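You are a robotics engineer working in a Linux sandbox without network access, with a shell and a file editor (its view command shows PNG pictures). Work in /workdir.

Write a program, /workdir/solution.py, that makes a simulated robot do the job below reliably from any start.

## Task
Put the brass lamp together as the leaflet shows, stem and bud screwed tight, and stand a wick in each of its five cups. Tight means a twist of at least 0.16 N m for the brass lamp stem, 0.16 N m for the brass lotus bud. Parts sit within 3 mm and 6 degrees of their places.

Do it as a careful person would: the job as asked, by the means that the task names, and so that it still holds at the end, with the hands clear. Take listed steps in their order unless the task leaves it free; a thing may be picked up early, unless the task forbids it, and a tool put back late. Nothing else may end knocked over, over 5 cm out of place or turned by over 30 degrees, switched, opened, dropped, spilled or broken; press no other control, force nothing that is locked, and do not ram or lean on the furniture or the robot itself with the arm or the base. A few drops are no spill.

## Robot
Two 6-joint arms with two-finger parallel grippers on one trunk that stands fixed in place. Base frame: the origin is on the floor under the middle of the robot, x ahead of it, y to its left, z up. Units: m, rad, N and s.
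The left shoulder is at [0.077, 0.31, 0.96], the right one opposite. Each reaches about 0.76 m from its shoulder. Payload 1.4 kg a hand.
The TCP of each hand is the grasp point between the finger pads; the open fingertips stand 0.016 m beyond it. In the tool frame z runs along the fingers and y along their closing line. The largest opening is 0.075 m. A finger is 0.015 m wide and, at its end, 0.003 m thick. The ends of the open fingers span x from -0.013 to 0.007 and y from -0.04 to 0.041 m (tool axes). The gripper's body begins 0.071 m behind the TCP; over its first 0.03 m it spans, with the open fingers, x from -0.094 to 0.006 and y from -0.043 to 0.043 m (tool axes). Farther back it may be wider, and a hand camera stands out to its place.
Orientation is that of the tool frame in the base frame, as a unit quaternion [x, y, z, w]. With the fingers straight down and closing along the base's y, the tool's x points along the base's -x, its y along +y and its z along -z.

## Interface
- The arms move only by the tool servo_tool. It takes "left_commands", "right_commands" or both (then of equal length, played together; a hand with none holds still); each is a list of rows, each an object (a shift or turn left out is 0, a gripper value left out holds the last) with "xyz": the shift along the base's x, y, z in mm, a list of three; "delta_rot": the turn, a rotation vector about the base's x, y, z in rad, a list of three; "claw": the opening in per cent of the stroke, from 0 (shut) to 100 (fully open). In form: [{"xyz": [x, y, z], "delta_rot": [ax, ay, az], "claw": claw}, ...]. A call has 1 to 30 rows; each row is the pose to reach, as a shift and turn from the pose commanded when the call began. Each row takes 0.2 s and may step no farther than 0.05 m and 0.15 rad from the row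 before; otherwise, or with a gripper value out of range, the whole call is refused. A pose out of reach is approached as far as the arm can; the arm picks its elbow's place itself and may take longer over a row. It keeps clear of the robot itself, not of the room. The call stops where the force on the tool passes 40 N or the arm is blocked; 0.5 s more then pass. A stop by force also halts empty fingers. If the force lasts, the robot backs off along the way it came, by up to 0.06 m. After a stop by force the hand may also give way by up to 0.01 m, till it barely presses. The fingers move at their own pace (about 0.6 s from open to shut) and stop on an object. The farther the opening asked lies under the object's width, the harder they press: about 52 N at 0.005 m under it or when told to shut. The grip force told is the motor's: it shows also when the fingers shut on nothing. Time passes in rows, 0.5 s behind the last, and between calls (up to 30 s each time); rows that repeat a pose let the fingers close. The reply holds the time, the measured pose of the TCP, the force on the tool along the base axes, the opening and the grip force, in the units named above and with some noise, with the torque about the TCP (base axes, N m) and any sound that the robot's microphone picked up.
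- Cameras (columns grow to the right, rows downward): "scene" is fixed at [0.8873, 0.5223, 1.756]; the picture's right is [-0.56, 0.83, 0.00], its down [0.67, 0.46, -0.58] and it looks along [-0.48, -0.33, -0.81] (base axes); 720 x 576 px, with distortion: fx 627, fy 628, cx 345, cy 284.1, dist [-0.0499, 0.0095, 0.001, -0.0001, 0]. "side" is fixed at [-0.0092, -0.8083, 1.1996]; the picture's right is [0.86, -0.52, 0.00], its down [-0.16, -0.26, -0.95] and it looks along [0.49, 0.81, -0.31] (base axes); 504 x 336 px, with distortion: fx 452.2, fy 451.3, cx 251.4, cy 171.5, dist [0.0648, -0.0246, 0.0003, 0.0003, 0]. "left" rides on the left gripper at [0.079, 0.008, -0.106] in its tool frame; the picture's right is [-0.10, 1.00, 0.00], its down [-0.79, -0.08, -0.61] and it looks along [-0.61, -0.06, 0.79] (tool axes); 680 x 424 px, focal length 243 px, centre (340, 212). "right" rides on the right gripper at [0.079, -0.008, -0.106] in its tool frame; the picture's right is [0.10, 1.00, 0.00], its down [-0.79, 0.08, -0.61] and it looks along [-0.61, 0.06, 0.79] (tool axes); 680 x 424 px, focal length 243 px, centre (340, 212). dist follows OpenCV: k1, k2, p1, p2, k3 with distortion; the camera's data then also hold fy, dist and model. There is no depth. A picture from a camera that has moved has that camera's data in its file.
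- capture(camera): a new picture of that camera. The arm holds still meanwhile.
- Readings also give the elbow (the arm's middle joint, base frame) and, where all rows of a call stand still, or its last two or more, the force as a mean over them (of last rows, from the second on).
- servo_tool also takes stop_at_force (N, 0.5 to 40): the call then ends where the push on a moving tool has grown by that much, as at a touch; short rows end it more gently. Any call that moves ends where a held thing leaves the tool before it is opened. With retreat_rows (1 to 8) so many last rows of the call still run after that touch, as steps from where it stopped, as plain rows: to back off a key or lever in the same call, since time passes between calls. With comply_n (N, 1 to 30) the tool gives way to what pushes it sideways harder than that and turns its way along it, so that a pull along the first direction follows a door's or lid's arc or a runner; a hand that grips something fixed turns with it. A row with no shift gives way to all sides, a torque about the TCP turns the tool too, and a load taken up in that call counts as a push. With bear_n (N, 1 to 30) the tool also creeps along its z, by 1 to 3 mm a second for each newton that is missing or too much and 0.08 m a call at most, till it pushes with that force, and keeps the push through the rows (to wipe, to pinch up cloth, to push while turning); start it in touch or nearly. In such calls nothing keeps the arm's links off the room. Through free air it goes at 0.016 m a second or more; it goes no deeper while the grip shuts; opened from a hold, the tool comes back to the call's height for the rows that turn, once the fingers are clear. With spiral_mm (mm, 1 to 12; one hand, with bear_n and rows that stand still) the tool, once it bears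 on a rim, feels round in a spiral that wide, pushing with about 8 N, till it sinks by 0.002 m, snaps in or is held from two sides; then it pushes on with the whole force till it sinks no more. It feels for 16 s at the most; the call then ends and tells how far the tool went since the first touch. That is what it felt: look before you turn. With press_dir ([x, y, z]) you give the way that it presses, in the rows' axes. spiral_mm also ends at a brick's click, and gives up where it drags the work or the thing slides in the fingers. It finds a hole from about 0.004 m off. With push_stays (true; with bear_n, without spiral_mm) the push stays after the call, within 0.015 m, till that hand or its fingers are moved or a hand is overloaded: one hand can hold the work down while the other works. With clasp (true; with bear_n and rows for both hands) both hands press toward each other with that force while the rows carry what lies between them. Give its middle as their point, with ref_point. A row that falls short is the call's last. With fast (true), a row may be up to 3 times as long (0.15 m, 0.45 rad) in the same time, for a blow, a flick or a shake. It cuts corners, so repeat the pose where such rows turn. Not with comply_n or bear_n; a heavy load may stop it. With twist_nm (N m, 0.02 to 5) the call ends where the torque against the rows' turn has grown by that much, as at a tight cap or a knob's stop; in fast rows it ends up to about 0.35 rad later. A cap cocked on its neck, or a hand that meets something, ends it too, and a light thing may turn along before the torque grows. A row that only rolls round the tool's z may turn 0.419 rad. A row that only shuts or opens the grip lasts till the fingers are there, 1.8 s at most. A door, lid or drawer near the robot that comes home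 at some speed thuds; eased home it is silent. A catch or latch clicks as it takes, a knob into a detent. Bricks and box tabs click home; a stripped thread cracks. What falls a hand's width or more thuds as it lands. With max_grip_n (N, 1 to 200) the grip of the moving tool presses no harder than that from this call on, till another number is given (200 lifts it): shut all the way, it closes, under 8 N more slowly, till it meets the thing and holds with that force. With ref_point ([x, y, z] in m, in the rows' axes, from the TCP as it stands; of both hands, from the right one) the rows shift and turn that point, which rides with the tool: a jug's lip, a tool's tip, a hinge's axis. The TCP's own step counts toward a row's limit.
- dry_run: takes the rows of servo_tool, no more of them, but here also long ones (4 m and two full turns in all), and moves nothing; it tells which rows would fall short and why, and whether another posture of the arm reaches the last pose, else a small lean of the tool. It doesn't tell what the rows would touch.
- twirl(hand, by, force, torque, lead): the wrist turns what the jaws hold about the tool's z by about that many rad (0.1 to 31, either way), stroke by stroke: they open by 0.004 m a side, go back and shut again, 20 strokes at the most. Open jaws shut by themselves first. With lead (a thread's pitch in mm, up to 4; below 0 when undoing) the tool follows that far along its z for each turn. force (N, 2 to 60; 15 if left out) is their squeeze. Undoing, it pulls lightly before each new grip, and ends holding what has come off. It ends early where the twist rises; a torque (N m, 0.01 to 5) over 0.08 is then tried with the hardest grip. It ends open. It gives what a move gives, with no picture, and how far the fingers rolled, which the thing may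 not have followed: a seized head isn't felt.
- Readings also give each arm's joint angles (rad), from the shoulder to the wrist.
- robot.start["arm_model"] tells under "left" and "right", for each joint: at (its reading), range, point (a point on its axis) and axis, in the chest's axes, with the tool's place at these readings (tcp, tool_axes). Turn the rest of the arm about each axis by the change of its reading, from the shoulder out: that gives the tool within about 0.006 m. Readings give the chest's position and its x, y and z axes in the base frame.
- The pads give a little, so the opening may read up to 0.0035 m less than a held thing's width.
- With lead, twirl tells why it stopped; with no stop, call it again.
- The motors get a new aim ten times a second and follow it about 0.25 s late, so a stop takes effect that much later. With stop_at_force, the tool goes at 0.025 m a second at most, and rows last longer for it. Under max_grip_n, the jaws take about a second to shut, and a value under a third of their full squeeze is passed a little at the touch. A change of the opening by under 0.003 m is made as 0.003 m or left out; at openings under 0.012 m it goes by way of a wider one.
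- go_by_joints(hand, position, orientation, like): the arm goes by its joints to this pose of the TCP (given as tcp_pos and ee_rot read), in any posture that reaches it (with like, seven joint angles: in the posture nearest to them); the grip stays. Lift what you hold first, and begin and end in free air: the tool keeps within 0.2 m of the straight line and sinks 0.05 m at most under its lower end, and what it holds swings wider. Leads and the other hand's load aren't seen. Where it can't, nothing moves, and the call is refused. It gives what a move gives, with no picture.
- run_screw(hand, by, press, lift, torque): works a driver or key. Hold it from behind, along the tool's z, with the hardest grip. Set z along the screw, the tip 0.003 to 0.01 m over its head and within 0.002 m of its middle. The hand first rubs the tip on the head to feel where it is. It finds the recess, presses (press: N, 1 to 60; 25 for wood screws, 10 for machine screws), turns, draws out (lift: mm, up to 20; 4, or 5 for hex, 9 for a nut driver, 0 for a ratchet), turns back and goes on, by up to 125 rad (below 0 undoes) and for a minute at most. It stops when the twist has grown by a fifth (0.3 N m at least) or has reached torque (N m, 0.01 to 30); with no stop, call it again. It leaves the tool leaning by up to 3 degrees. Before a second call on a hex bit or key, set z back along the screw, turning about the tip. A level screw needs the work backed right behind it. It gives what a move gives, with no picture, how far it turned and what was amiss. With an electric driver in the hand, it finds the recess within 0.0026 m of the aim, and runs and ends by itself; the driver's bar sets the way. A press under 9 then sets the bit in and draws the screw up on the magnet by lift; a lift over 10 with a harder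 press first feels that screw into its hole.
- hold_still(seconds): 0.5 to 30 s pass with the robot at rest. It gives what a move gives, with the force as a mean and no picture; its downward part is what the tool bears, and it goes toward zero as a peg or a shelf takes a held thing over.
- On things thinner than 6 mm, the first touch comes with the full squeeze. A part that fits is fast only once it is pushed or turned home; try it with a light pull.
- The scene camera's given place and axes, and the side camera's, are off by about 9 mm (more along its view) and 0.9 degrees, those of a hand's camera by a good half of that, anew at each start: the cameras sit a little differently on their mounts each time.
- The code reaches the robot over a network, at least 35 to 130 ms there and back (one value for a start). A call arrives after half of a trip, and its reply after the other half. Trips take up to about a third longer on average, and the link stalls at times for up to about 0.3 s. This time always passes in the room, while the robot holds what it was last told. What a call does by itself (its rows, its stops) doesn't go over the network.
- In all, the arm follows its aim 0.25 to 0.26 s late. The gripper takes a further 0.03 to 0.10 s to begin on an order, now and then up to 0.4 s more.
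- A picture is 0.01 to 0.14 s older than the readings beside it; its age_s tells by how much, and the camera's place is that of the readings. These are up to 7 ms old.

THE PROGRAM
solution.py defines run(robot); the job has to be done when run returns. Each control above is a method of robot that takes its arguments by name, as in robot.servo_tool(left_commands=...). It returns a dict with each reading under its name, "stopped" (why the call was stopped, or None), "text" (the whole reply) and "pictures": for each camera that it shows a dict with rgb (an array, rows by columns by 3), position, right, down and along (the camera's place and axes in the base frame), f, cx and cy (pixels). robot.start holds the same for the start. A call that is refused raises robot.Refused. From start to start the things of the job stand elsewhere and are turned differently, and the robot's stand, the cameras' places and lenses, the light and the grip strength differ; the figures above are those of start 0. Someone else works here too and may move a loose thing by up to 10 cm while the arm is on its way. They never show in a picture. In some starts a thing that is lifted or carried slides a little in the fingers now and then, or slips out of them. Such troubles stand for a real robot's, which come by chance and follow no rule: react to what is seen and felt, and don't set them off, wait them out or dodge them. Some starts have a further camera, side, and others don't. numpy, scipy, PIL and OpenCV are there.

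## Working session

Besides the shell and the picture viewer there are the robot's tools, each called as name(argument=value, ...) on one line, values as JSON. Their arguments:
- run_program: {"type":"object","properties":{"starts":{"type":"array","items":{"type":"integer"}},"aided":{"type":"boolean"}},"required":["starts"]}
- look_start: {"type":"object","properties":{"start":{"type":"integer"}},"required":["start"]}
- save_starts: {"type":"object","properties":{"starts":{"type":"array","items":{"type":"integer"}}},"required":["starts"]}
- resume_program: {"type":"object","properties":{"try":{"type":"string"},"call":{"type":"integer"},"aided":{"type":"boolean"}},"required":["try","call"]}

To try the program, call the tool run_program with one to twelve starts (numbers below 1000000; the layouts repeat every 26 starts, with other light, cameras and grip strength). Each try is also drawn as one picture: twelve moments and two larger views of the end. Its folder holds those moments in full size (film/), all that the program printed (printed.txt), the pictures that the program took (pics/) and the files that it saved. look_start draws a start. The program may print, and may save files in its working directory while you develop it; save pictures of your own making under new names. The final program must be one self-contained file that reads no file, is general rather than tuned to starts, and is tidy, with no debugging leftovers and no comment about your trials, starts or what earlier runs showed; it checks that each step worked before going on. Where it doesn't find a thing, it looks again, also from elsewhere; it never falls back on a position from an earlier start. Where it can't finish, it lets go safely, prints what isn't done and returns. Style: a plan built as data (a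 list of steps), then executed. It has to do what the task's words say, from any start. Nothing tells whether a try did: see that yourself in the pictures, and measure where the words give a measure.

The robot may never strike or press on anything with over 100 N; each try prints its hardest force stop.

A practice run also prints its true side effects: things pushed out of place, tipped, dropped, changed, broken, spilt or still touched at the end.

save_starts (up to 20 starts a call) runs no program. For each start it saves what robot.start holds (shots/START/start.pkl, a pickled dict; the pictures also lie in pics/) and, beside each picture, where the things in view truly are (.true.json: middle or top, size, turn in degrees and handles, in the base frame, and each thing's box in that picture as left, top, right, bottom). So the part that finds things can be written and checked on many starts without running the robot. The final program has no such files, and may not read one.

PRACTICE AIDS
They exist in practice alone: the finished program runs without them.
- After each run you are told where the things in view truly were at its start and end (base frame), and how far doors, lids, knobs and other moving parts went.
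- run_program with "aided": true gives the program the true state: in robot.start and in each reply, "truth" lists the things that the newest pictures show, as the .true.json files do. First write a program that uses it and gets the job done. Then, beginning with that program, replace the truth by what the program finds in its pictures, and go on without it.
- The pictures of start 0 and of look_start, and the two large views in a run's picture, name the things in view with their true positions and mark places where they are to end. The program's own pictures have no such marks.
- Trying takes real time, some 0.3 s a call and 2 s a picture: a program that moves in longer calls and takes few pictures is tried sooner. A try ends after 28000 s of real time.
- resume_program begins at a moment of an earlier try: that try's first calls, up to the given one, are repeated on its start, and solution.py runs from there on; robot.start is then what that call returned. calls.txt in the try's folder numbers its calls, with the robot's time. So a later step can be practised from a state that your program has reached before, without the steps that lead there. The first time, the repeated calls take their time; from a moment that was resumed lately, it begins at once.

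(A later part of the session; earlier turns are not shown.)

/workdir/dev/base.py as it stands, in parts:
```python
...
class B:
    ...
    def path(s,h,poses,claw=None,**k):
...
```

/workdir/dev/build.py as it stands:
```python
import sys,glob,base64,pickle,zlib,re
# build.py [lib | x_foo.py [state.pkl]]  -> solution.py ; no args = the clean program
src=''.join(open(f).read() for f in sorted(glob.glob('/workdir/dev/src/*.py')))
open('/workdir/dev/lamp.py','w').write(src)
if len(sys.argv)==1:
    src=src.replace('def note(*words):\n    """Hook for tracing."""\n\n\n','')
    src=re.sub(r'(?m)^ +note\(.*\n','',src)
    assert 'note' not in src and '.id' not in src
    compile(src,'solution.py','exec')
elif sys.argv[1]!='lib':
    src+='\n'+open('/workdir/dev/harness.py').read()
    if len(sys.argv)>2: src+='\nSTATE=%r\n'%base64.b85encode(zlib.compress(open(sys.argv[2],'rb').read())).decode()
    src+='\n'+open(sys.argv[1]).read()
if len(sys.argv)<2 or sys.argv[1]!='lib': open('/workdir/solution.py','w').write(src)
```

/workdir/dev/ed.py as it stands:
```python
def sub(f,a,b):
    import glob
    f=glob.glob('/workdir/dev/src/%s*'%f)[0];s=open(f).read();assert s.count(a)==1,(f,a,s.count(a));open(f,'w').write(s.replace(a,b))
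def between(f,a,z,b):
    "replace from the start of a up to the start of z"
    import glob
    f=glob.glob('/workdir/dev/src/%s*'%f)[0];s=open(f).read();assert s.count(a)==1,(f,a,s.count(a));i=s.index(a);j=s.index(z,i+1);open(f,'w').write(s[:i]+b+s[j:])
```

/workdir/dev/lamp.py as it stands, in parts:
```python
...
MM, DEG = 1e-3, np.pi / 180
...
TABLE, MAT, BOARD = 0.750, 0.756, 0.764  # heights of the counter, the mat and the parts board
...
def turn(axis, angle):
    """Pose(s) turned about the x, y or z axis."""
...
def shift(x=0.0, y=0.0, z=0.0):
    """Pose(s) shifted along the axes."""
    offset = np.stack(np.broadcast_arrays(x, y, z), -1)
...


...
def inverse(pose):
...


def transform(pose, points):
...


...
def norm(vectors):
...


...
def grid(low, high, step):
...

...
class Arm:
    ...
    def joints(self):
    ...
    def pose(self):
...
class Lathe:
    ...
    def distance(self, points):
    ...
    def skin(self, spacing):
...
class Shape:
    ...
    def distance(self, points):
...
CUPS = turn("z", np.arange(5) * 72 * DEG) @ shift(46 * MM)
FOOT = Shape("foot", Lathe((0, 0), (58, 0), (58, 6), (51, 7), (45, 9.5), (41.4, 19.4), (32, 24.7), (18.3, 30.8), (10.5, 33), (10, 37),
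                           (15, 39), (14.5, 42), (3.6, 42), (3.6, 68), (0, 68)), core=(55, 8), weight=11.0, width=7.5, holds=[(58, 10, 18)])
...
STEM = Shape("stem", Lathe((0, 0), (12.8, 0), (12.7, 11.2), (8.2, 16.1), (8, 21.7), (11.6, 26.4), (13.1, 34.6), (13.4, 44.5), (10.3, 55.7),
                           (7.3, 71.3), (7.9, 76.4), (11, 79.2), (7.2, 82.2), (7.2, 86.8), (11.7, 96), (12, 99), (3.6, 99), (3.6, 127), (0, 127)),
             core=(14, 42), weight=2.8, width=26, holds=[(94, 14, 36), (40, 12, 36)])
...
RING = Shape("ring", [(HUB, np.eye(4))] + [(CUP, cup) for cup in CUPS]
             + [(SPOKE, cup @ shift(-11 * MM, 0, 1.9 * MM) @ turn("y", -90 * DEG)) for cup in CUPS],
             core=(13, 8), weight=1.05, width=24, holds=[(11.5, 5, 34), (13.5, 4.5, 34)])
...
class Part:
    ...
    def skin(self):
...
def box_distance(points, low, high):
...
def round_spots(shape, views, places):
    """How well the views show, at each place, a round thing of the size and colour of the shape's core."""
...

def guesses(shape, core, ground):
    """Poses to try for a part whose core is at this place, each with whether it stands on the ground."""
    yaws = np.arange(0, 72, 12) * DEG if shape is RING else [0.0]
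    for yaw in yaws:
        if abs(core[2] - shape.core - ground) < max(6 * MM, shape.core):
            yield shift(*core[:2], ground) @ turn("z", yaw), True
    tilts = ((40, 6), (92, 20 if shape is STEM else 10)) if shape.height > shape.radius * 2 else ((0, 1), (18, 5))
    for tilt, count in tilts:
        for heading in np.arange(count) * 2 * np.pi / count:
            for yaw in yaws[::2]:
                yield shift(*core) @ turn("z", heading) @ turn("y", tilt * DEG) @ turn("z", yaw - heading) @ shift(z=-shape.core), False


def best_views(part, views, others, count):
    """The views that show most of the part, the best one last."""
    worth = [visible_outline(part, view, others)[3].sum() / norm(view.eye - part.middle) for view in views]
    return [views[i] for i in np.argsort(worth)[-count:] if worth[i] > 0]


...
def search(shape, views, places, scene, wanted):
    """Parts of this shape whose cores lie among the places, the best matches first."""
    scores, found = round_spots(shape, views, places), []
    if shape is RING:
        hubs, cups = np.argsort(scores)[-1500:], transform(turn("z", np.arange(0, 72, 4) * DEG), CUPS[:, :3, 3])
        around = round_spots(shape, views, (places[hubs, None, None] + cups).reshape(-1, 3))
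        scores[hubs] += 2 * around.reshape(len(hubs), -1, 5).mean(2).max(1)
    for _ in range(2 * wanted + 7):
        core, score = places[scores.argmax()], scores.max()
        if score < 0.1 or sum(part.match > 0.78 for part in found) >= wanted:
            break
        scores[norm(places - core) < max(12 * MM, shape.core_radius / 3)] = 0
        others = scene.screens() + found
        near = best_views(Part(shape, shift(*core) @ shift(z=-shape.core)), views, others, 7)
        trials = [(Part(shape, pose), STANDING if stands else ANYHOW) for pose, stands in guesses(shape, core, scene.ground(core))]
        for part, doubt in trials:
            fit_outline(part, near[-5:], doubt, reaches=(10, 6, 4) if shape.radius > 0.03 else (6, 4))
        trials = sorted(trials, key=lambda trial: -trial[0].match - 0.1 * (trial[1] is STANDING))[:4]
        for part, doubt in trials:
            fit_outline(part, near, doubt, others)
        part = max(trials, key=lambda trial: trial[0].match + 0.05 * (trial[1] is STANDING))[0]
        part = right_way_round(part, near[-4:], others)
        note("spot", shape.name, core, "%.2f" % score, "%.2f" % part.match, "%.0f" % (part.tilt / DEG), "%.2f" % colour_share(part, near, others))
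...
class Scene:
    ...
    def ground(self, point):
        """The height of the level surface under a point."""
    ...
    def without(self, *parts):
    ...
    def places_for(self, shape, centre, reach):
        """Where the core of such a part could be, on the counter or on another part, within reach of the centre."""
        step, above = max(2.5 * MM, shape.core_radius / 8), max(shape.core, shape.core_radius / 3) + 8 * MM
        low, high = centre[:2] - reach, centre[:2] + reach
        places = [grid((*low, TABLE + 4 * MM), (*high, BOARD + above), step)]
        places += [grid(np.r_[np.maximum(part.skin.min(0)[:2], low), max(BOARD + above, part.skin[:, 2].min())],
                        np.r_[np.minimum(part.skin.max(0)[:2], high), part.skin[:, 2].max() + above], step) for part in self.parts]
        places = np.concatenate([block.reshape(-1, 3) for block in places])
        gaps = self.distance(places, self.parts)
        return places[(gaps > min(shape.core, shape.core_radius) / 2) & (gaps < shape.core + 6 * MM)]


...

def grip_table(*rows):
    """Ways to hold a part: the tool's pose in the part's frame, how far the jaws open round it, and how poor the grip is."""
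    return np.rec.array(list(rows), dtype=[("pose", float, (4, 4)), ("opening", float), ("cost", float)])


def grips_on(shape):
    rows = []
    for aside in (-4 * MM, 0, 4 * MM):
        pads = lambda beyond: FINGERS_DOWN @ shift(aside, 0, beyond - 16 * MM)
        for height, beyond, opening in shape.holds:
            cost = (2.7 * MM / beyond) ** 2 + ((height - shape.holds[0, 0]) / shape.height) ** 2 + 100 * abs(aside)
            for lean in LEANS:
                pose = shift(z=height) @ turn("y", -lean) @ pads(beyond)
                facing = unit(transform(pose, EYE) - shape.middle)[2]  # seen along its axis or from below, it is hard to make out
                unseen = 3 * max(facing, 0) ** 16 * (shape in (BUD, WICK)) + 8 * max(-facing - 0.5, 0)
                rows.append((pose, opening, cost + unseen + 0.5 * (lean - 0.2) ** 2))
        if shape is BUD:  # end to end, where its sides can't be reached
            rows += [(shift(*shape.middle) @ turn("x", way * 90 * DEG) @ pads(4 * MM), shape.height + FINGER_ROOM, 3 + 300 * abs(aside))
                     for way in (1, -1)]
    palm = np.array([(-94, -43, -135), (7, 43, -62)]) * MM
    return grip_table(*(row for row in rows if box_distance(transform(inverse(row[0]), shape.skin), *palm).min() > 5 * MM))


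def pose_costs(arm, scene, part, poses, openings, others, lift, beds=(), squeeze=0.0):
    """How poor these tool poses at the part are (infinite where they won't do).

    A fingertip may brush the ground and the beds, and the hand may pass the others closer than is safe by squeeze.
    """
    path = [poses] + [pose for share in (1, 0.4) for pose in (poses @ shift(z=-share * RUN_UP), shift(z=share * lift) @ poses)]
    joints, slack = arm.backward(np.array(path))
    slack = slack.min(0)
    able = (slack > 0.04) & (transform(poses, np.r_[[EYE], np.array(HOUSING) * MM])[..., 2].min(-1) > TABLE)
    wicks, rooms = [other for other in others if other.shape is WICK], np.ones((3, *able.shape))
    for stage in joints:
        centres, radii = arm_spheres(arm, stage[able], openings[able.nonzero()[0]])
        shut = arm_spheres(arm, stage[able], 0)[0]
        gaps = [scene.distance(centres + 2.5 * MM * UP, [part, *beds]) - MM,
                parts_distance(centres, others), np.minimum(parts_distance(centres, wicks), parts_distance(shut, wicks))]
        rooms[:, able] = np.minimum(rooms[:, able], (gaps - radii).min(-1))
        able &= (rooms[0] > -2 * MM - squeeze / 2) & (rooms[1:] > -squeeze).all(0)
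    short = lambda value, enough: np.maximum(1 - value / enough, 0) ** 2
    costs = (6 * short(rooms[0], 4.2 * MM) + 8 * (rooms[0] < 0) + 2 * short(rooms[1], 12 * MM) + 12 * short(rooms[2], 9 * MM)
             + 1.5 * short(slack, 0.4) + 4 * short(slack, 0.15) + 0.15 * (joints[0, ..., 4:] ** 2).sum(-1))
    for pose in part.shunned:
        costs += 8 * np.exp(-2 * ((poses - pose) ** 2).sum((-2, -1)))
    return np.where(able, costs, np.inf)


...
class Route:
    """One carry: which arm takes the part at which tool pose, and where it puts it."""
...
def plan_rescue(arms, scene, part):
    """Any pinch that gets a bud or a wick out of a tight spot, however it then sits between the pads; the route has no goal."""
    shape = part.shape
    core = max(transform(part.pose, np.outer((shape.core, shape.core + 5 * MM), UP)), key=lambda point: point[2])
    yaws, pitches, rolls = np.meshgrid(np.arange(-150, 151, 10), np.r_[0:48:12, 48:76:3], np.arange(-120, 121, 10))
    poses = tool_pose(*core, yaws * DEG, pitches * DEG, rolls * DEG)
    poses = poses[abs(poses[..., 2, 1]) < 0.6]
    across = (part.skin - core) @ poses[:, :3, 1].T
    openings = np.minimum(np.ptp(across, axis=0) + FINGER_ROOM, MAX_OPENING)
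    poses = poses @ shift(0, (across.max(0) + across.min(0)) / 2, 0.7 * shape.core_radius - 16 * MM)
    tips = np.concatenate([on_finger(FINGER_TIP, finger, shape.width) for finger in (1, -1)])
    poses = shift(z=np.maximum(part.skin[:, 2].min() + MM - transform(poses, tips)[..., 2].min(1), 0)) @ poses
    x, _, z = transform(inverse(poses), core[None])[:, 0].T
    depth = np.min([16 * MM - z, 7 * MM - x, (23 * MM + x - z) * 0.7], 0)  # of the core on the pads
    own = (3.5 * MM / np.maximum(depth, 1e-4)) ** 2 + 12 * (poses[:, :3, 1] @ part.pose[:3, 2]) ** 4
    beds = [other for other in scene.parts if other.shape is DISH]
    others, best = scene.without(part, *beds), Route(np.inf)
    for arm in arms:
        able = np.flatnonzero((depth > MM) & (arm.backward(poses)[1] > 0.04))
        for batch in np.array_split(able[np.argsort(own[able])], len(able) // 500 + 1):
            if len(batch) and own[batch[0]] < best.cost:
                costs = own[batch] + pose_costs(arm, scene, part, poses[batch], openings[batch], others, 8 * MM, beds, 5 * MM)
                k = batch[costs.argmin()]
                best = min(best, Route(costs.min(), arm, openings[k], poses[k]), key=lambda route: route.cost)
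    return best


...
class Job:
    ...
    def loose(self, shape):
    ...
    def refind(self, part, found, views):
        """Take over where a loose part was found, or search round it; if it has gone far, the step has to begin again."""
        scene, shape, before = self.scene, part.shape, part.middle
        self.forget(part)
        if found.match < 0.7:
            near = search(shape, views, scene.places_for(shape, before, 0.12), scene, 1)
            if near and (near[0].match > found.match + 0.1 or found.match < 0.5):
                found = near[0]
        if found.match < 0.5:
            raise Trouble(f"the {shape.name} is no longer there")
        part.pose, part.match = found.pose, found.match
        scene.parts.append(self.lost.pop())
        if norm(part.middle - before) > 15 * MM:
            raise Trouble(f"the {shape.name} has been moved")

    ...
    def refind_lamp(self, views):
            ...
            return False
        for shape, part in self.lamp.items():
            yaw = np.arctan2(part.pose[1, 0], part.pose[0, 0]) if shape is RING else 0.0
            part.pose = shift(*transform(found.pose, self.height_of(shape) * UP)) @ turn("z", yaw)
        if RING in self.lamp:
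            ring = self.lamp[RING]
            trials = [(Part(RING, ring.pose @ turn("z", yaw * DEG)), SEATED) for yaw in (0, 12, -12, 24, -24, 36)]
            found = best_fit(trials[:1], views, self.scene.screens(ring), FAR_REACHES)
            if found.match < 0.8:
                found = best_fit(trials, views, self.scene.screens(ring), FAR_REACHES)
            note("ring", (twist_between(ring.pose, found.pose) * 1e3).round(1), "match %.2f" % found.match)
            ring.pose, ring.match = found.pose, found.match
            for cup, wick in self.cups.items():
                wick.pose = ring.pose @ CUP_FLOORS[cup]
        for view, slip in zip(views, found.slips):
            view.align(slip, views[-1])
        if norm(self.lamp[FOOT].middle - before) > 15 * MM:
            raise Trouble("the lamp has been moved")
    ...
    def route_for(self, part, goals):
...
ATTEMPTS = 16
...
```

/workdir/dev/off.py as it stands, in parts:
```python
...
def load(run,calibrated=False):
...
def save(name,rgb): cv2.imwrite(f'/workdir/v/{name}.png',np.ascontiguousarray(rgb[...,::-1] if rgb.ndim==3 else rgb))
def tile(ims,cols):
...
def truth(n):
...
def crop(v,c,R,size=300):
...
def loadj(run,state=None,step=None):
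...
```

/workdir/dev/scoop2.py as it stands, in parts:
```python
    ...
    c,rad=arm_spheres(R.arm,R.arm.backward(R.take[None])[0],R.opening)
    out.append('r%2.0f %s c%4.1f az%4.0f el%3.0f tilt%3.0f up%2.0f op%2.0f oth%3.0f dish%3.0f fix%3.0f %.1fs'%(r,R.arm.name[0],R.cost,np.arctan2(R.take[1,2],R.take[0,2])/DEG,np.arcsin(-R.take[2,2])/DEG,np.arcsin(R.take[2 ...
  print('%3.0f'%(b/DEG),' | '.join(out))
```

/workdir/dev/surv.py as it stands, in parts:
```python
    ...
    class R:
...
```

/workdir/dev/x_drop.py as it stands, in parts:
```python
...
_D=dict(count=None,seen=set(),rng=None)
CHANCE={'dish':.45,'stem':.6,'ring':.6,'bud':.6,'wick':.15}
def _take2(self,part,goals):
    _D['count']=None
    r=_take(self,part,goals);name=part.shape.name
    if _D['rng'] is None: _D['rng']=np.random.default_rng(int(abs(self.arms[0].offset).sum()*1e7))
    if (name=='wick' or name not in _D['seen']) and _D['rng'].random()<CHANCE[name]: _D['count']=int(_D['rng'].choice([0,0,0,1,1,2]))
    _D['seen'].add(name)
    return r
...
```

```bash
cd /workdir/dev; export OMP_NUM_THREADS=1 OPENBLAS_NUM_THREADS=1; cat > /tmp/e3.py <<'EOF'
import sys; sys.path.insert(0,'/workdir/dev')
from ed import *
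sub('60','''    palm = np.array([(-94, -43, -135), (7, 43, -62)]) * MM
    return grip_table(*(row for row in rows if box_distance(transform(inverse(row[0]), shape.skin), *palm).min() > 5 * MM))
''','''    return grip_table(*(row for row in rows if palm_gap(row[0], shape.skin) > 5 * MM))
''')
sub('60','''def grip_table(*rows):''','''def palm_gap(poses, points):
    """How far the gripper's body keeps from the points at these tool poses."""
    return box_distance(transform(inverse(poses), points), *np.array([(-94, -43, -135), (7, 43, -62)]) * MM).min(-1)


def shortage(value, enough):
    return np.maximum(1 - value / enough, 0) ** 2


def grip_table(*rows):''')
sub('60','''    short = lambda value, enough: np.maximum(1 - value / enough, 0) ** 2
    costs = (6 * short(rooms[0], 4.2 * MM) + 8 * (rooms[0] < 0) + 2 * short(rooms[1], 12 * MM) + 12 * short(rooms[2], 9 * MM)
             + 1.5 * short(slack, 0.4) + 4 * short(slack, 0.15) + 0.15 * (joints[0, ..., 4:] ** 2).sum(-1))
''','''    costs = (6 * shortage(rooms[0], 4.2 * MM) + 8 * (rooms[0] < 0) + 2 * shortage(rooms[1], 12 * MM) + 12 * shortage(rooms[2], 9 * MM)
             + 1.5 * shortage(slack, 0.4) + 4 * shortage(slack, 0.15) + 0.15 * (joints[0, ..., 4:] ** 2).sum(-1))
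''')
sub('60','''    others, best = scene.without(part, *beds), Route(np.inf)
''','''    others, best = scene.without(part, *beds), Route(np.inf)
    overhang = np.concatenate([part.skin] + [other.skin for other in others if other.shape is RING])
''')
sub('60','''                k = batch[costs.argmin()]
''','''                costs += 10 * shortage(palm_gap(poses[batch], overhang), 9 * MM)
                k = batch[costs.argmin()]
''')
EOF
python /tmp/e3.py; python build.py lib; sed -i "s/1e3\*(parts_distance(c,sc.without(dish))-rad).min()/1e3*palm_gap(R.take,job.lamp[RING].skin)/" scoop1.py scoop2.py; python scoop2.py & python scoop1.py 026_start72 > /tmp/sc1.txt; wait; cat /tmp/sc1.txt
```

```text
[0.415 0.219 0.792]
  0 r24 r c156.5 az  90 el 42 tilt 22 up-1 op27 oth-22 dish -1 fix 44 1.3s | r33 r c29.6 az 100 el 27 tilt 35 up-1 op32 oth 12 dish -2 fix 10 1.4s
 30 r24 none                                                             | r33 r c35.6 az 100 el 24 tilt 36 up-1 op32 oth  3 dish -3 fix  2 1.3s
 60 r24 none                                                             | r33 l c185.8 az   0 el 24 tilt  0 up-1 op24 oth-28 dish  2 fix  4 1.2s
 90 r24 r c80.4 az  10 el 18 tilt-19 up-1 op26 oth -9 dish -0 fix -5 1.3s | r33 r c72.8 az  30 el 18 tilt-19 up-1 op26 oth -9 dish -1 fix -5 1.3s
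120 r24 r c23.6 az  30 el 21 tilt-19 up-1 op25 oth  2 dish -1 fix  3 1.5s | r33 r c11.9 az  30 el 21 tilt-19 up-1 op25 oth  2 dish -1 fix  3 1.4s
150 r24 r c16.4 az  20 el 27 tilt-18 up-1 op26 oth  1 dish -0 fix 17 1.6s | r33 r c 4.9 az  30 el 24 tilt-18 up-1 op25 oth  9 dish -1 fix 11 1.8s
180 r24 r c 9.3 az  10 el 27 tilt-18 up-1 op26 oth  3 dish  0 fix 18 1.9s | r33 r c 3.0 az  10 el 30 tilt-17 up-1 op26 oth  7 dish  0 fix 18 1.9s
210 r24 l c 8.4 az  20 el 21 tilt 19 up-1 op25 oth  4 dish  0 fix  3 2.0s | r33 r c 1.7 az  30 el 24 tilt  0 up-1 op24 oth  6 dish  5 fix  6 2.2s
240 r24 l c 7.0 az  60 el 21 tilt 19 up-1 op26 oth  5 dish  0 fix  2 2.1s | r33 r c 1.9 az  50 el 24 tilt  9 up-1 op25 oth  6 dish  3 fix  6 2.3s
270 r24 l c 7.6 az  60 el 24 tilt 18 up-1 op26 oth  5 dish  0 fix 11 2.0s | r33 r c 1.7 az  80 el 27 tilt -9 up-1 op25 oth  7 dish  3 fix  1 2.1s
300 r24 l c21.6 az  50 el 21 tilt 19 up-1 op26 oth  5 dish -2 fix  2 1.8s | r33 l c 7.0 az  50 el 21 tilt 19 up-1 op26 oth 12 dish -1 fix  2 1.9s
330 r24 r c32.9 az  90 el 54 tilt 31 up 1 op30 oth  3 dish -1 fix 43 1.5s | r33 r c24.5 az 110 el 21 tilt-28 up-1 op30 oth  3 dish -3 fix -0 1.6s
026_start72 [0.528 0.098 0.792]
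  0 r31 h 97 r c85.3 az  90 el 21 tilt-19 skew  0 op24 oth-15 dish -1 0.8s | r22 h  6 none                                                            
 30 r34 h329 r c178.0 az  90 el 27 tilt  0 skew-88 op41 oth-23 dish -2 0.9s | r31 h263 none                                                            
 60 r30 h337 none                                                             | r34 h  1 none                                                            
 90 r35 h 12 r c61.7 az  10 el 21 tilt -9 skew 83 op41 oth -7 dish  1 1.0s | r33 h 63 r c53.0 az  20 el 18 tilt-19 skew 50 op37 oth  1 dish -1 0.9s
120 r35 h195 r c28.5 az   0 el 21 tilt -9 skew-47 op36 oth  5 dish -2 1.2s | r26 h152 r c44.9 az -10 el 21 tilt  9 skew-73 op40 oth  1 dish -1 1.0s
150 r21 h 45 r c12.1 az   0 el 21 tilt-19 skew -6 op24 oth  5 dish -1 1.2s | r32 h233 r c 5.9 az   0 el 21 tilt -9 skew 19 op26 oth  7 dish -0 1.4s
180 r31 h138 r c 3.0 az -10 el 24 tilt  0 skew-32 op31 oth  7 dish  1 0.6s | r32 h234 r c 7.8 az  20 el 21 tilt -9 skew 30 op31 oth  6 dish -1 1.7s
210 r32 h140 r c 5.7 az  10 el 21 tilt -9 skew-23 op27 oth  7 dish -0 1.4s | r23 h260 r c13.6 az  70 el 24 tilt-18 skew 30 op31 oth  6 dish -2 1.5s
240 r29 h112 r c15.6 az  30 el 24 tilt 18 skew-29 op30 oth  2 dish -2 1.7s | r29 h320 r c 8.5 az  50 el 27 tilt 18 skew 19 op26 oth  7 dish -1 1.3s
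270 r36 h129 r c 4.5 az  60 el 27 tilt -9 skew-25 op28 oth  7 dish -0 1.3s | r30 h116 l c 8.5 az  40 el 24 tilt 18 skew -6 op24 oth 11 dish -1 1.4s
300 r31 h122 r c21.0 az  80 el 24 tilt-18 skew-25 op28 oth -1 dish -1 1.2s | r27 h320 r c19.6 az 100 el 24 tilt -9 skew 24 op28 oth -1 dish -0 1.2s
330 r25 h224 r c71.6 az 100 el 21 tilt -9 skew 83 op41 oth -4 dish -2 0.9s | r22 h300 none                                                            
```

```bash
cd /workdir/dev; export OMP_NUM_THREADS=1 OPENBLAS_NUM_THREADS=1; cat > /tmp/e4.py <<'EOF'
import sys; sys.path.insert(0,'/workdir/dev')
from ed import *
sub('60','''                costs += 10 * shortage(palm_gap(poses[batch], overhang), 9 * MM)
''','''                gaps = palm_gap(poses[batch], overhang)
                costs += np.where(gaps > -2 * MM, 10 * shortage(gaps, 9 * MM), np.inf)
''')
EOF
python /tmp/e4.py; python build.py lib; cat > /tmp/r90.py <<'EOF'
import sys; sys.path.insert(0,'/workdir/dev')
from off import *
import lamp
L,job,V=loadj('case_90_ring',step=0);name,t=pickle.load(open('/workdir/runs/case_90_ring/truth.pkl','rb'));print(t);c=np.array(t['centre']);sc=job.scene
print([(p.shape.name,p.middle) for p in sc.parts])
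save('s1',tile([crop(v,c,110,300) for v in V[:8]],4))
for p in job.loose(RING): sc.parts.remove(p)
P=sc.places_for(RING,c+(.02,-.03,0),.1);print(len(P),np.sort(norm(P-c))[:5],sc.distance(c[None],sc.parts))
EOF
python /tmp/r90.py
```

```text
{'name': 'five-cup lamp ring', 'centre': [0.553, 0.042, 0.794], 'size': [0.114, 0.111, 0.016], 'yaw': 97.0, 'tilt': 30, 'foot_top_z': [0.751, 0.838]}
[('foot', array([0.54 , 0.133, 0.784])), ('ring', array([ 0.481, -0.271,  0.772])), ('bud', array([ 0.391, -0.252,  0.777])), ('wick', array([ 0.615, -0.212,  0.781])), ('wick', array([ 0.619, -0.265,  0.781])), ('wick', array([ 0.48 , -0.096,  0.78 ])), ('wick', array([ 0.365, -0.12 ,  0.757])), ('wick', array([ 0.382, -0.012,  0.766])), ('dish', array([0.54 , 0.133, 0.799])), ('stem', array([0.54 , 0.133, 0.869]))]
40215 [0.03 0.03 0.03 0.03 0.03] [0.033]
```

View /workdir/v/s1.png

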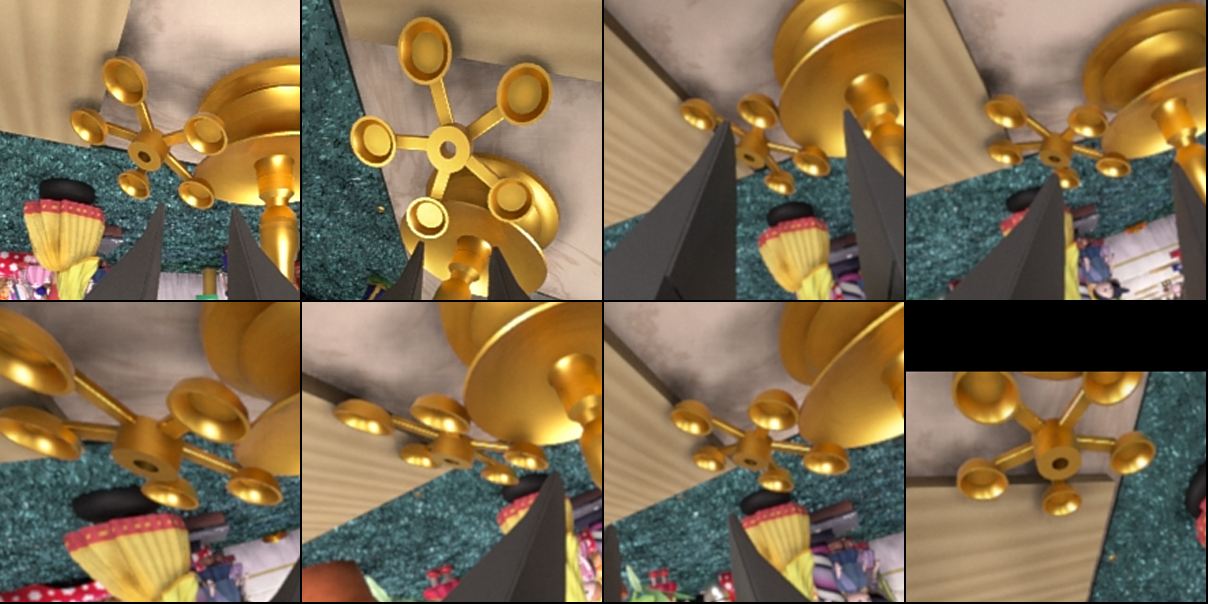

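```bash
cd /workdir/dev; export OMP_NUM_THREADS=1 OPENBLAS_NUM_THREADS=1; cat > /tmp/e5.py <<'EOF'
import sys; sys.path.insert(0,'/workdir/dev')
from ed import *
between('50','''def guesses(shape, core, ground):''','''def best_views''','''def leanings(tilts, yaws=(0.0,)):
    """Turns that tilt a part by each (degrees, count) in so many directions."""
    return np.array([turn("z", heading) @ turn("y", tilt * DEG) @ turn("z", yaw - heading)
                     for tilt, count in tilts for heading in np.arange(count) * 2 * np.pi / count for yaw in yaws])


RING_TURNS = leanings(((0, 1), (17, 6), (33, 10)), np.arange(0, 72, 9) * DEG)


def cups_round(views, hubs):
    """How well the views show the ring's cups round each of these places, for each of its turns."""
    cups = hubs[:, None, None] + transform(RING_TURNS, CUPS[:, :3, 3])
    return round_spots(RING, views, cups.reshape(-1, 3)).reshape(cups.shape[:-1]).mean(2)


def guesses(shape, core, ground, views):
    """Poses to try for a part whose core is at this place, each with whether it stands on the ground."""
    if abs(core[2] - shape.core - ground) < max(6 * MM, shape.core):
        for yaw in np.arange(0, 72, 12) * DEG if shape is RING else [0.0]:
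            yield shift(*core[:2], ground) @ turn("z", yaw), True
    if shape is RING:
        turns = RING_TURNS[np.argsort(cups_round(views, core[None])[0])[-6:]]
    else:
        turns = leanings(((40, 6), (92, 20 if shape is STEM else 10)) if shape.height > shape.radius * 2 else ((0, 1), (18, 5)))
    for turned in turns:
        yield shift(*core) @ turned @ shift(z=-shape.core), False


''')
between('50','''        hubs, cups = np.argsort(scores)[-1500:]''','''    for _ in range(2 * wanted + 7):''','''        hubs = np.argsort(scores)[-6000:]
        scores[hubs] += 2 * np.concatenate([cups_round(views, batch).max(1) for batch in np.array_split(places[hubs], 4)])
''')
sub('50','guesses(shape, core, scene.ground(core))]','guesses(shape, core, scene.ground(core), near)]')
between('50','''        """Where the core of such a part could be''','''ZZZZ''','') if 0 else None
sub('50','''        low, high = centre[:2] - reach, centre[:2] + reach
''','''        low, high = centre[:2] - reach, centre[:2] + reach
        span = 0.6 * shape.radius * (shape is RING)  # leaning on another part, its hub hangs in the air
''')
sub('50','''        places += [grid(np.r_[np.maximum(part.skin.min(0)[:2], low), max(BOARD + above, part.skin[:, 2].min())],
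                        np.r_[np.minimum(part.skin.max(0)[:2], high), part.skin[:, 2].max() + above], step) for part in self.parts]
''','''        places += [grid(np.r_[np.maximum(part.skin.min(0)[:2] - 1.5 * span, low), max(BOARD + above, part.skin[:, 2].min() - span)],
                        np.r_[np.minimum(part.skin.max(0)[:2] + 1.5 * span, high), part.skin[:, 2].max() + above], step)
                   for part in self.parts]
''')
sub('50','''(gaps < shape.core + 6 * MM)]''','''(gaps < max(shape.core + 6 * MM, span))]''')
EOF
python /tmp/e5.py; python build.py lib; python /tmp/r90.py | tail -1; V=1 N=4 python miss.py 90
```

```text
150848 [0.001 0.001 0.002 0.002 0.002] [0.033]
       spot ring [0.558 0.044 0.787] 0.49 0.93 30 0.94
       spot ring [0.556 0.042 0.79 ] 0.70 0.94 30 0.94
       spot ring [0.556 0.042 0.79 ] 0.68 0.93 30 0.92
       spot ring [0.556 0.042 0.79 ] 0.67 0.93 30 0.93
case_90_ring tilt 30 2:2mm t30 m0.93 (3s) | 4:2mm t30 m0.94 (5s) | 6:2mm t30 m0.93 (8s) | 8:2mm t30 m0.93 (9s)
```

```bash
cd /workdir/dev; export OMP_NUM_THREADS=1 OPENBLAS_NUM_THREADS=1; cat > /tmp/r90b.py <<'EOF'
import sys; sys.path.insert(0,'/workdir/dev')
from off import *
L,job,V=loadj('case_90_ring',step=0);name,t=pickle.load(open('/workdir/runs/case_90_ring/truth.pkl','rb'));c=np.array(t['centre']);sc=job.scene
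for p in job.loose(RING): sc.parts.remove(p)
r=search(RING,V[:4],sc.places_for(RING,c,.1),sc,1)[0];sc.parts.append(r)
t0=time.time();R=job.route_for(r,[job.lamp[FOOT].pose@shift(z=.155)]);print(R.cost,R.arm and R.arm.name,R.arm and (inverse(r.pose)@R.take)[:3,2:].T,time.time()-t0)
EOF
python /tmp/r90b.py; ls /tmp/short_* | wc -l; ls /tmp/short_*; time python surv.py 026_start4 026_start54
```

```text
1.5960777303727238 left [[ 0.354 -0.612 -0.707]
 [-0.003  0.005  0.024]] 0.8797805309295654
21
/tmp/short_023_start1.pkl
/tmp/short_023_start12.pkl
/tmp/short_023_start14.pkl
/tmp/short_023_start2.pkl
/tmp/short_023_start4.pkl
/tmp/short_023_start5.pkl
/tmp/short_023_start8.pkl
/tmp/short_023_start9.pkl
/tmp/short_024_start1.pkl
/tmp/short_024_start19.pkl
/tmp/short_024_start22.pkl
/tmp/short_024_start3.pkl
/tmp/short_024_start35.pkl
/tmp/short_024_start4.pkl
/tmp/short_024_start40.pkl
/tmp/short_024_start5.pkl
/tmp/short_025_start3.pkl
/tmp/short_025_start59.pkl
/tmp/short_025_start65.pkl
/tmp/short_025_start70.pkl
/tmp/short_025_start73.pkl
026_start4 10 f 7/0.92 d 6/0.96 r 3/0.87 s 5/0.95 b 6/0.88 w 6/0.93 w 6/0.93 w 5/0.88 w 7/0.87 w 6/0.85
026_start54 10 f 6/0.92 d 4/0.94 r 3/0.90 s 5/0.90 b 5/0.97 w 5/0.92 w 5/0.92 w 4/0.90 w 4/0.81 w 5/0.81
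real	1m22.500s
user	1m23.262s
sys	0m2.285s
```

```bash
cd /workdir/dev; export OMP_NUM_THREADS=1 OPENBLAS_NUM_THREADS=1; python - <<'EOF'
import glob,os
d={}
for r in sorted(glob.glob('/workdir/runs/02[3-7]_*')):
    if os.path.exists(r+'/log.pkl') and os.path.exists(r+'/out.txt') and 'survey' in open(r+'/out.txt').read(): d[int(r.split('start')[1])%26]=os.path.basename(r)
L=[d[k] for k in sorted(d)];print(sorted(d));open('/tmp/a.txt','w').write(' '.join(L[::2]));open('/tmp/b.txt','w').write(' '.join(L[1::2]))
EOF
cp lamp.py /tmp/lamp_now.py; (python surv.py $(cat /tmp/a.txt) > /tmp/sa.txt 2>&1 &); timeout 570 python surv.py $(cat /tmp/b.txt); cat /tmp/sa.txt
```

```text
[0, 1, 2, 3, 4, 5, 6, 7, 8, 9, 10, 11, 12, 13, 14, 15, 16, 17, 18, 19, 20, 21, 22, 23, 24]
027_start79 10 f 4/0.91 d 5/0.96 r 4/0.93 s 7/0.90 b 6/0.95 w 6/0.95 w 6/0.90 w 5/0.85 w 5/0.84 w 6/0.77
025_start3 10 f 5/0.91 d 3/0.97 r 7/0.94 s 4/0.94 b 7/0.77 w 3/0.96 w 3/0.92 w 2/0.90 w 3/0.89 w 4/0.81
027_start83 10 f 9/0.93 d 9/0.88 r 13/0.85 s 9/0.92 b 8/0.93 w 8/0.94 w 7/0.94 w 8/0.92 w 8/0.90 w 11/0.77
025_start59 10 f 8/0.89 d 7/0.93 r 12/0.90 s 8/0.96 b 9/0.88 w 10/0.95 w 8/0.94 w 10/0.90 w 8/0.85 w 6/0.80
026_start61 10 f 5/0.92 d 8/0.95 r 7/0.94 s 9/0.96 b 7/0.97 w 8/0.89 w 8/0.88 w 10/0.86 w 8/0.85 w 9/0.83
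026_start63 10 f 13/0.93 d 11/0.93 r 15/0.87 s 10/0.96 b 10/0.97 w 10/0.96 w 10/0.93 w 11/0.92 w 10/0.91 w 10/0.91
025_start65 10 f 9/0.91 d 10/0.96 r 5/0.94 s 9/0.95 b 10/0.97 w 10/0.93 w 10/0.93 w 10/0.91 w 10/0.89 w 10/0.86
027_start93 10 f 9/0.93 d 8/0.89 r 14/0.86 s 9/0.96 b 8/0.98 w 8/0.93 w 8/0.90 w 7/0.89 w 8/0.88 w 8/0.84
026_start69 10 f 5/0.91 d 4/0.93 r 6/0.91 s 4/0.95 b 4/0.94 w 4/0.93 w 4/0.92 w 4/0.91 w 4/0.91 w 3/0.88
024_start19 10 f 2/0.92 d 3/0.96 r 2/0.93 s 3/0.92 b 4/0.98 w 4/0.93 w 4/0.91 w 3/0.89 w 4/0.83 w 4/0.82
025_start73 10 f 2/0.93 d 2/0.97 r 4/0.96 s 3/0.94 b 4/0.94 w 2/0.92 w 3/0.88 w 3/0.87 w 3/0.87 w 4/0.78
026_start75 10 f 7/0.93 d 11/0.97 r 8/0.93 s 13/0.94 b 12/0.96 w 11/0.96 w 13/0.95 w 11/0.93 w 10/0.89 w 13/0.83
027_start78 10 f 6/0.94 d 5/0.83 r 9/0.92 s 5/0.92 b 5/0.91 w 4/0.93 w 5/0.93 w 5/0.89 w 4/0.85 w 4/0.82
026_start54 10 f 6/0.92 d 4/0.94 r 3/0.90 s 5/0.90 b 5/0.97 w 5/0.92 w 5/0.92 w 4/0.90 w 4/0.81 w 5/0.81
026_start4 10 f 7/0.92 d 6/0.96 r 3/0.87 s 5/0.95 b 6/0.88 w 6/0.93 w 6/0.93 w 5/0.88 w 7/0.87 w 6/0.85
027_start84 10 f 10/0.93 d 11/0.95 r 9/0.95 s 13/0.95 b 12/0.98 w 13/0.95 w 12/0.93 w 11/0.90 w 9/0.85 w 23/0.77
027_start86 10 f 5/0.92 d 4/0.93 r 1/0.90 s 4/0.90 b 4/0.97 w 5/0.91 w 5/0.90 w 5/0.90 w 5/0.87 w 5/0.83
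026_start62 10 f 6/0.92 d 5/0.97 r 7/0.93 s 6/0.95 b 5/0.95 w 4/0.91 w 4/0.87 w 6/0.86 w 4/0.86 w 7/0.76
027_start90 10 f 8/0.92 d 6/0.97 r 2/0.95 s 5/0.93 b 5/0.96 w 5/0.94 w 5/0.92 w 5/0.89 w 5/0.85 w 6/0.81
027_start92 10 f 3/0.93 d 4/0.91 r 1/0.93 s 5/0.94 b 5/0.97 w 4/0.95 w 4/0.94 w 5/0.89 w 4/0.88 w 4/0.77
027_start94 10 f 2/0.92 d 4/0.97 r 3/0.89 s 6/0.91 b 5/0.93 w 6/0.94 w 5/0.91 w 5/0.88 w 5/0.84 w 4/0.76
025_start70 10 f 3/0.90 d 3/0.97 r 2/0.95 s 3/0.95 b 3/0.91 w 3/0.95 w 3/0.93 w 3/0.91 w 4/0.82 w 4/0.81
026_start72 10 f 8/0.89 d 8/0.97 r 13/0.93 s 8/0.93 b 10/0.95 w 8/0.93 w 7/0.92 w 8/0.91 w 7/0.88 w 8/0.83
```

```bash
cd /workdir/runs; for b in 025 026 027 028 029; do ls -ld --time-style=+%H:%M ${b}_*/solution.py ${b}_*/calls.txt | awk '{print $6,$7}' | sort | sed -n '1p;$p' | tr '\n' ' '; echo; done; for r in 027_* 028_*; do echo -n "$r:$(wc -l < $r/calls.txt)@$(date -r $r/calls.txt +%H:%M) "; done; df -h /workdir | tail -1; cat ../dev/harness.py
```

```text
00:00 025_start3/calls.txt 05:01 025_start65/solution.py 
00:00 026_start4/calls.txt 06:20 026_start75/solution.py 
00:00 027_start102/calls.txt 07:19 027_start94/solution.py 
00:00 028_start104/calls.txt 11:01 028_start120/solution.py 
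00:00 029_start4/calls.txt 12:42 029_start4/solution.py 
027_start102:1463@00:00 027_start78:1013@00:00 027_start79:866@00:00 027_start83:805@00:00 027_start84:991@00:00 027_start86:1663@00:00 027_start90:1228@00:00 027_start92:1309@00:00 027_start93:817@00:00 027_start94:690@00:00 028_start104:1522@00:00 028_start105:603@00:00 028_start110:709@00:00 028_start112:655@00:00 028_start116:779@00:00 028_start118:797@00:00 028_start119:725@00:00 028_start120:621@00:00 028_start123:619@00:00 028_start128:696@00:00 /dev/vda        252G   13G   69G  16% /
import pickle,base64,zlib,traceback,time as _time
np.set_printoptions(precision=4,suppress=True,linewidth=220)
_OUT=open('out.txt','w'); _VIEWS=[]; _CALLS=[]
def note(*w):
    print('[%d]'%len(_CALLS),*w,file=_OUT); _OUT.flush()
_lk=Arm.look
def _look(arm):
    s=_lk(arm); pic=arm.picture; s.id=len(_VIEWS)
    _VIEWS.append(dict(hand=arm.name,pic={k:pic[k] for k in('f','cx','cy')},png=cv2.imencode('.png',np.asarray(pic['rgb']))[1],reading=s.reading.copy(),width=s.width,offset=arm.offset.copy(),mount=arm.mount.copy(),call=len(_CALLS),held=arm.held and (arm.held.shape.name,arm.held.pose.copy())))
    return s
Arm.look=_look
class Spy:
    def __init__(s,r): s.r=r; s.start=r.start; s.Refused=r.Refused; s.truth=r.start.get('truth')
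    def __getattr__(s,n):
        def f(**k):
            o=getattr(s.r,n)(**k)
            if o.get('truth'): s.truth=o['truth']
            _CALLS.append((n,k,{a:b for a,b in o.items() if a!='pictures'}))
            return o
        return f
def dump(robot):
    pickle.dump(dict(views=_VIEWS,calls=_CALLS,start={k:v for k,v in robot.start.items() if k!='pictures'},cams={h:{k:v for k,v in p.items() if k!='rgb'} for h,p in robot.start.get('pictures',{}).items()}),open('log.pkl','wb'))
def guarded(fn):
    def run(robot):
        r=Spy(robot)
        try: fn(r)
        except BaseException: note(traceback.format_exc()); print('EXC')
        finally: dump(r)
    return run
_POINTS={}
class _P(pickle.Pickler):
    def persistent_id(s,o):
        if isinstance(o,(Spy,)) or type(o).__name__=='Fake': return 'robot'
        if isinstance(o,Shape): return o.name
        if isinstance(o,View): return 'view'
        if isinstance(o,np.ndarray) and o.shape==(424,680,3): return 'rgb'
    def reducer_override(s,o):
        if isinstance(o,type) and globals().get(o.__name__) is o: return (eval,('_G[%r]'%o.__name__,))
        return NotImplemented
def freeze(state):
    import io;b=io.BytesIO();_P(b).dump(state);return b.getvalue()
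def thaw(blob,robot):
    import io,builtins;builtins._G=globals()
    u=pickle.Unpickler(io.BytesIO(blob));u.persistent_load=lambda k:robot if k=='robot' else None if k=='view' else np.zeros((424,680,3),np.uint8) if k=='rgb' else globals()[k.upper()]
    return u.load()
def restore(robot): return thaw(zlib.decompress(base64.b85decode(STATE)),robot)
def checkpoint(name,state):
    note('checkpoint',name);open('state_%s_%d.pkl'%(name,len(_CALLS)),'wb').write(freeze(state))
```

```bash
cd /workdir/dev; export OMP_NUM_THREADS=1 OPENBLAS_NUM_THREADS=1; python - <<'EOF'
from ed import *
sub('70','''        if found.match < 0.7:
            near = search''','''        if found.match < 0.8:
            near = search''')
s=open('x_drop.py').read()
s=s.replace("CHANCE={'dish':.45,'stem':.6,'ring':.6,'bud':.6,'wick':.15}","CHANCE={'dish':.3,'stem':.2,'ring':.5,'bud':.6,'wick':.25}").replace("[0,0,0,1,1,2]","[0,1,1,2,2]").replace("LAST=99","LAST=99;ATTEMPTS=10")
open('x_drop.py','w').write(s)
EOF
python build.py lib; cat fake.py | head -60; time python fake.py 25 2>&1 | tail -5
```

```text
# logic test: kinematic robot, oracle vision.  fake.py [layouts]
from pl import *
import traceback
def play(n,verbose=False,setup=None):
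    rng=np.random.default_rng(n);W=scene_of(n,rng);L,arms,V=load('007_start8');log=[];st=dict(t=0.,pics=0,hand=None,turn=0,plan=0)
    lamp.note=lambda *w:log.append(' '.join(map(str,w)))
    lamp.print=lambda *w:log.append('PRINT '+' '.join(map(str,w)))
    if setup: setup(W)
    job=Job.__new__(Job);rob=arms['left'].robot
    for h in('left','right'): rob.start['pictures'][h]=dict(rob.start['pictures'][h],rgb=np.zeros((424,680,3),np.uint8))
    Job.__init__(job,rob)
    def setj(a,q):
        for _ in range(4): a.motors=a.motors+q-a.joints
        a.aim=a.motors.copy()
    def run(a,path,opening=None):
        if not len(path): return
        st['t']+=.2*len(path)+.8;before=a.pose;setj(a,path[-1])
        if opening is not None: a.width=opening
        a.moment=np.zeros(3)
        if st['hand'] and st['hand'][0] is a:
            p=st['hand'][1];p.pose=a.pose@st['hand'][2]
            if not a.held: st['turn']+=abs(twist_between(before,a.pose)[5]);a.moment[2]=.4*(st['turn']>THREADS.get(p.shape,0))
    def grip(a,opening,force=200):
        st['t']+=1.5
        if opening==0:
            p=min(W.parts,key=lambda p:p.distance(a.pose[None,:3,3]+a.pose[None,:3,2]*.008)[0]+.1*norm(p.middle-a.pose[:3,3]));st['hand']=(a,p,inverse(a.pose)@p.pose);a.width=p.shape.width if a.width<.06 else p.shape.height
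        else:
            if st['hand'] and st['hand'][0] is a:
                p=st['hand'][1];foot=W.parts[[q.shape for q in W.parts].index(FOOT)]
                if p.shape is not WICK and norm((p.pose-foot.pose)[:2,3])<.01: p.pose=shift(*foot.pose[:2,3],TABLE+SEATS[p.shape]+LEAD*max(THREADS.get(p.shape,0)-st['turn'],0))@make_pose((0,0,0),p.pose[:3,:3])
                st['hand']=None
            a.width=opening
    def look(a):
        st['t']+=.3;st['pics']+=1;v=View(a,a.picture);v.id=st['pics'];return v
    def fit(part,views,doubt,others=(),reaches=None):
        sh=FOOT if part.shape.name=='lamp' else part.shape
        q=min([p for p in W.parts if p.shape is sh],key=lambda p:norm(p.pose[:3,3]-part.pose[:3,3]))
        d=norm(q.pose[:3,3]-part.pose[:3,3]);part.match=.9*(d<.012);part.slips=np.zeros((len(views),3))
        if d<.012:
            if sh is RING and abs((twist_between(part.pose,q.pose)[5]+.628)%1.2566-.628)>.15: part.match=.3
            part.pose=shift(*(q.pose[:3,3]-part.pose[:3,3]+rng.normal(0,.0003,3)))@part.pose
    def survey(j):
        j.scene=Scene(W.board.pose,W.mat);j.scene.parts=[Part(p.shape,p.pose.copy(),.9) for p in W.parts if p.shape not in HIDE];st['t']+=50
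        setj(j.arms[0],j.arms[0].backward(tool_pose(.22,.36,1,0,.1))[0]);setj(j.arms[1],j.arms[1].backward(tool_pose(*SURVEY['right'][-1]))[0])
    def search(shape,views,places,scene,wanted):
        return [Part(shape,p.pose.copy(),.9) for p in W.parts if p.shape is shape and norm(places-transform(p.pose,shape.core*UP)).min()<.005 and all(norm(q.middle-p.middle)>.01 for q in scene.parts)][:wanted]
    Arm.run,Arm.grip,Arm.look=run,grip,look;Arm.trim=lambda a,x:None;Arm.bear=lambda a,x,o=None:o and grip(a,o)
    lamp.fit_outline,lamp.search,lamp.colour_share=fit,search,lambda *a:1.
    t=time.time();ok=True
    for title,act,*args in PLAN:
        log.append('STEP '+title+' t=%.0f'%st['t']);st['turn']=0
        try: ok=carry_out(job,title,survey if act is Job.survey else act,*args)
        except Exception: log.append(traceback.format_exc());ok=False;print(log[-1])
        if not ok: break
    o='%2d %s sim %.0f pics %d cpu %.0f relays %d'%(n,'ok' if ok else 'FAIL '+title,st['t'],st['pics'],time.time()-t,sum('relay' in l for l in log))+''.join('\n      '+l for l in dict.fromkeys(log) if l.startswith('PRINT'))
    open('/tmp/fake%d.txt'%n,'w').write('\n'.join(log));return o
HIDE=[SH[k] for k in os.environ.get('HIDE','').split()]
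if __name__=='__main__':
    from multiprocessing import Pool
    for o in Pool(2).imap(play,[int(a) for a in sys.argv[1:]] or range(26)): print(o,flush=True)
25 ok sim 1013 pics 159 cpu 62 relays 1
      PRINT The stem is tight: it resists with 0.40 N m.
      PRINT The bud is tight: it resists with 0.40 N m.
real	1m3.133s
user	1m1.775s
sys	0m0.314s
```

```bash
cd /workdir/dev; cp -r src src_bak11; python build.py x_drop.py
```

```text
(no output)
```

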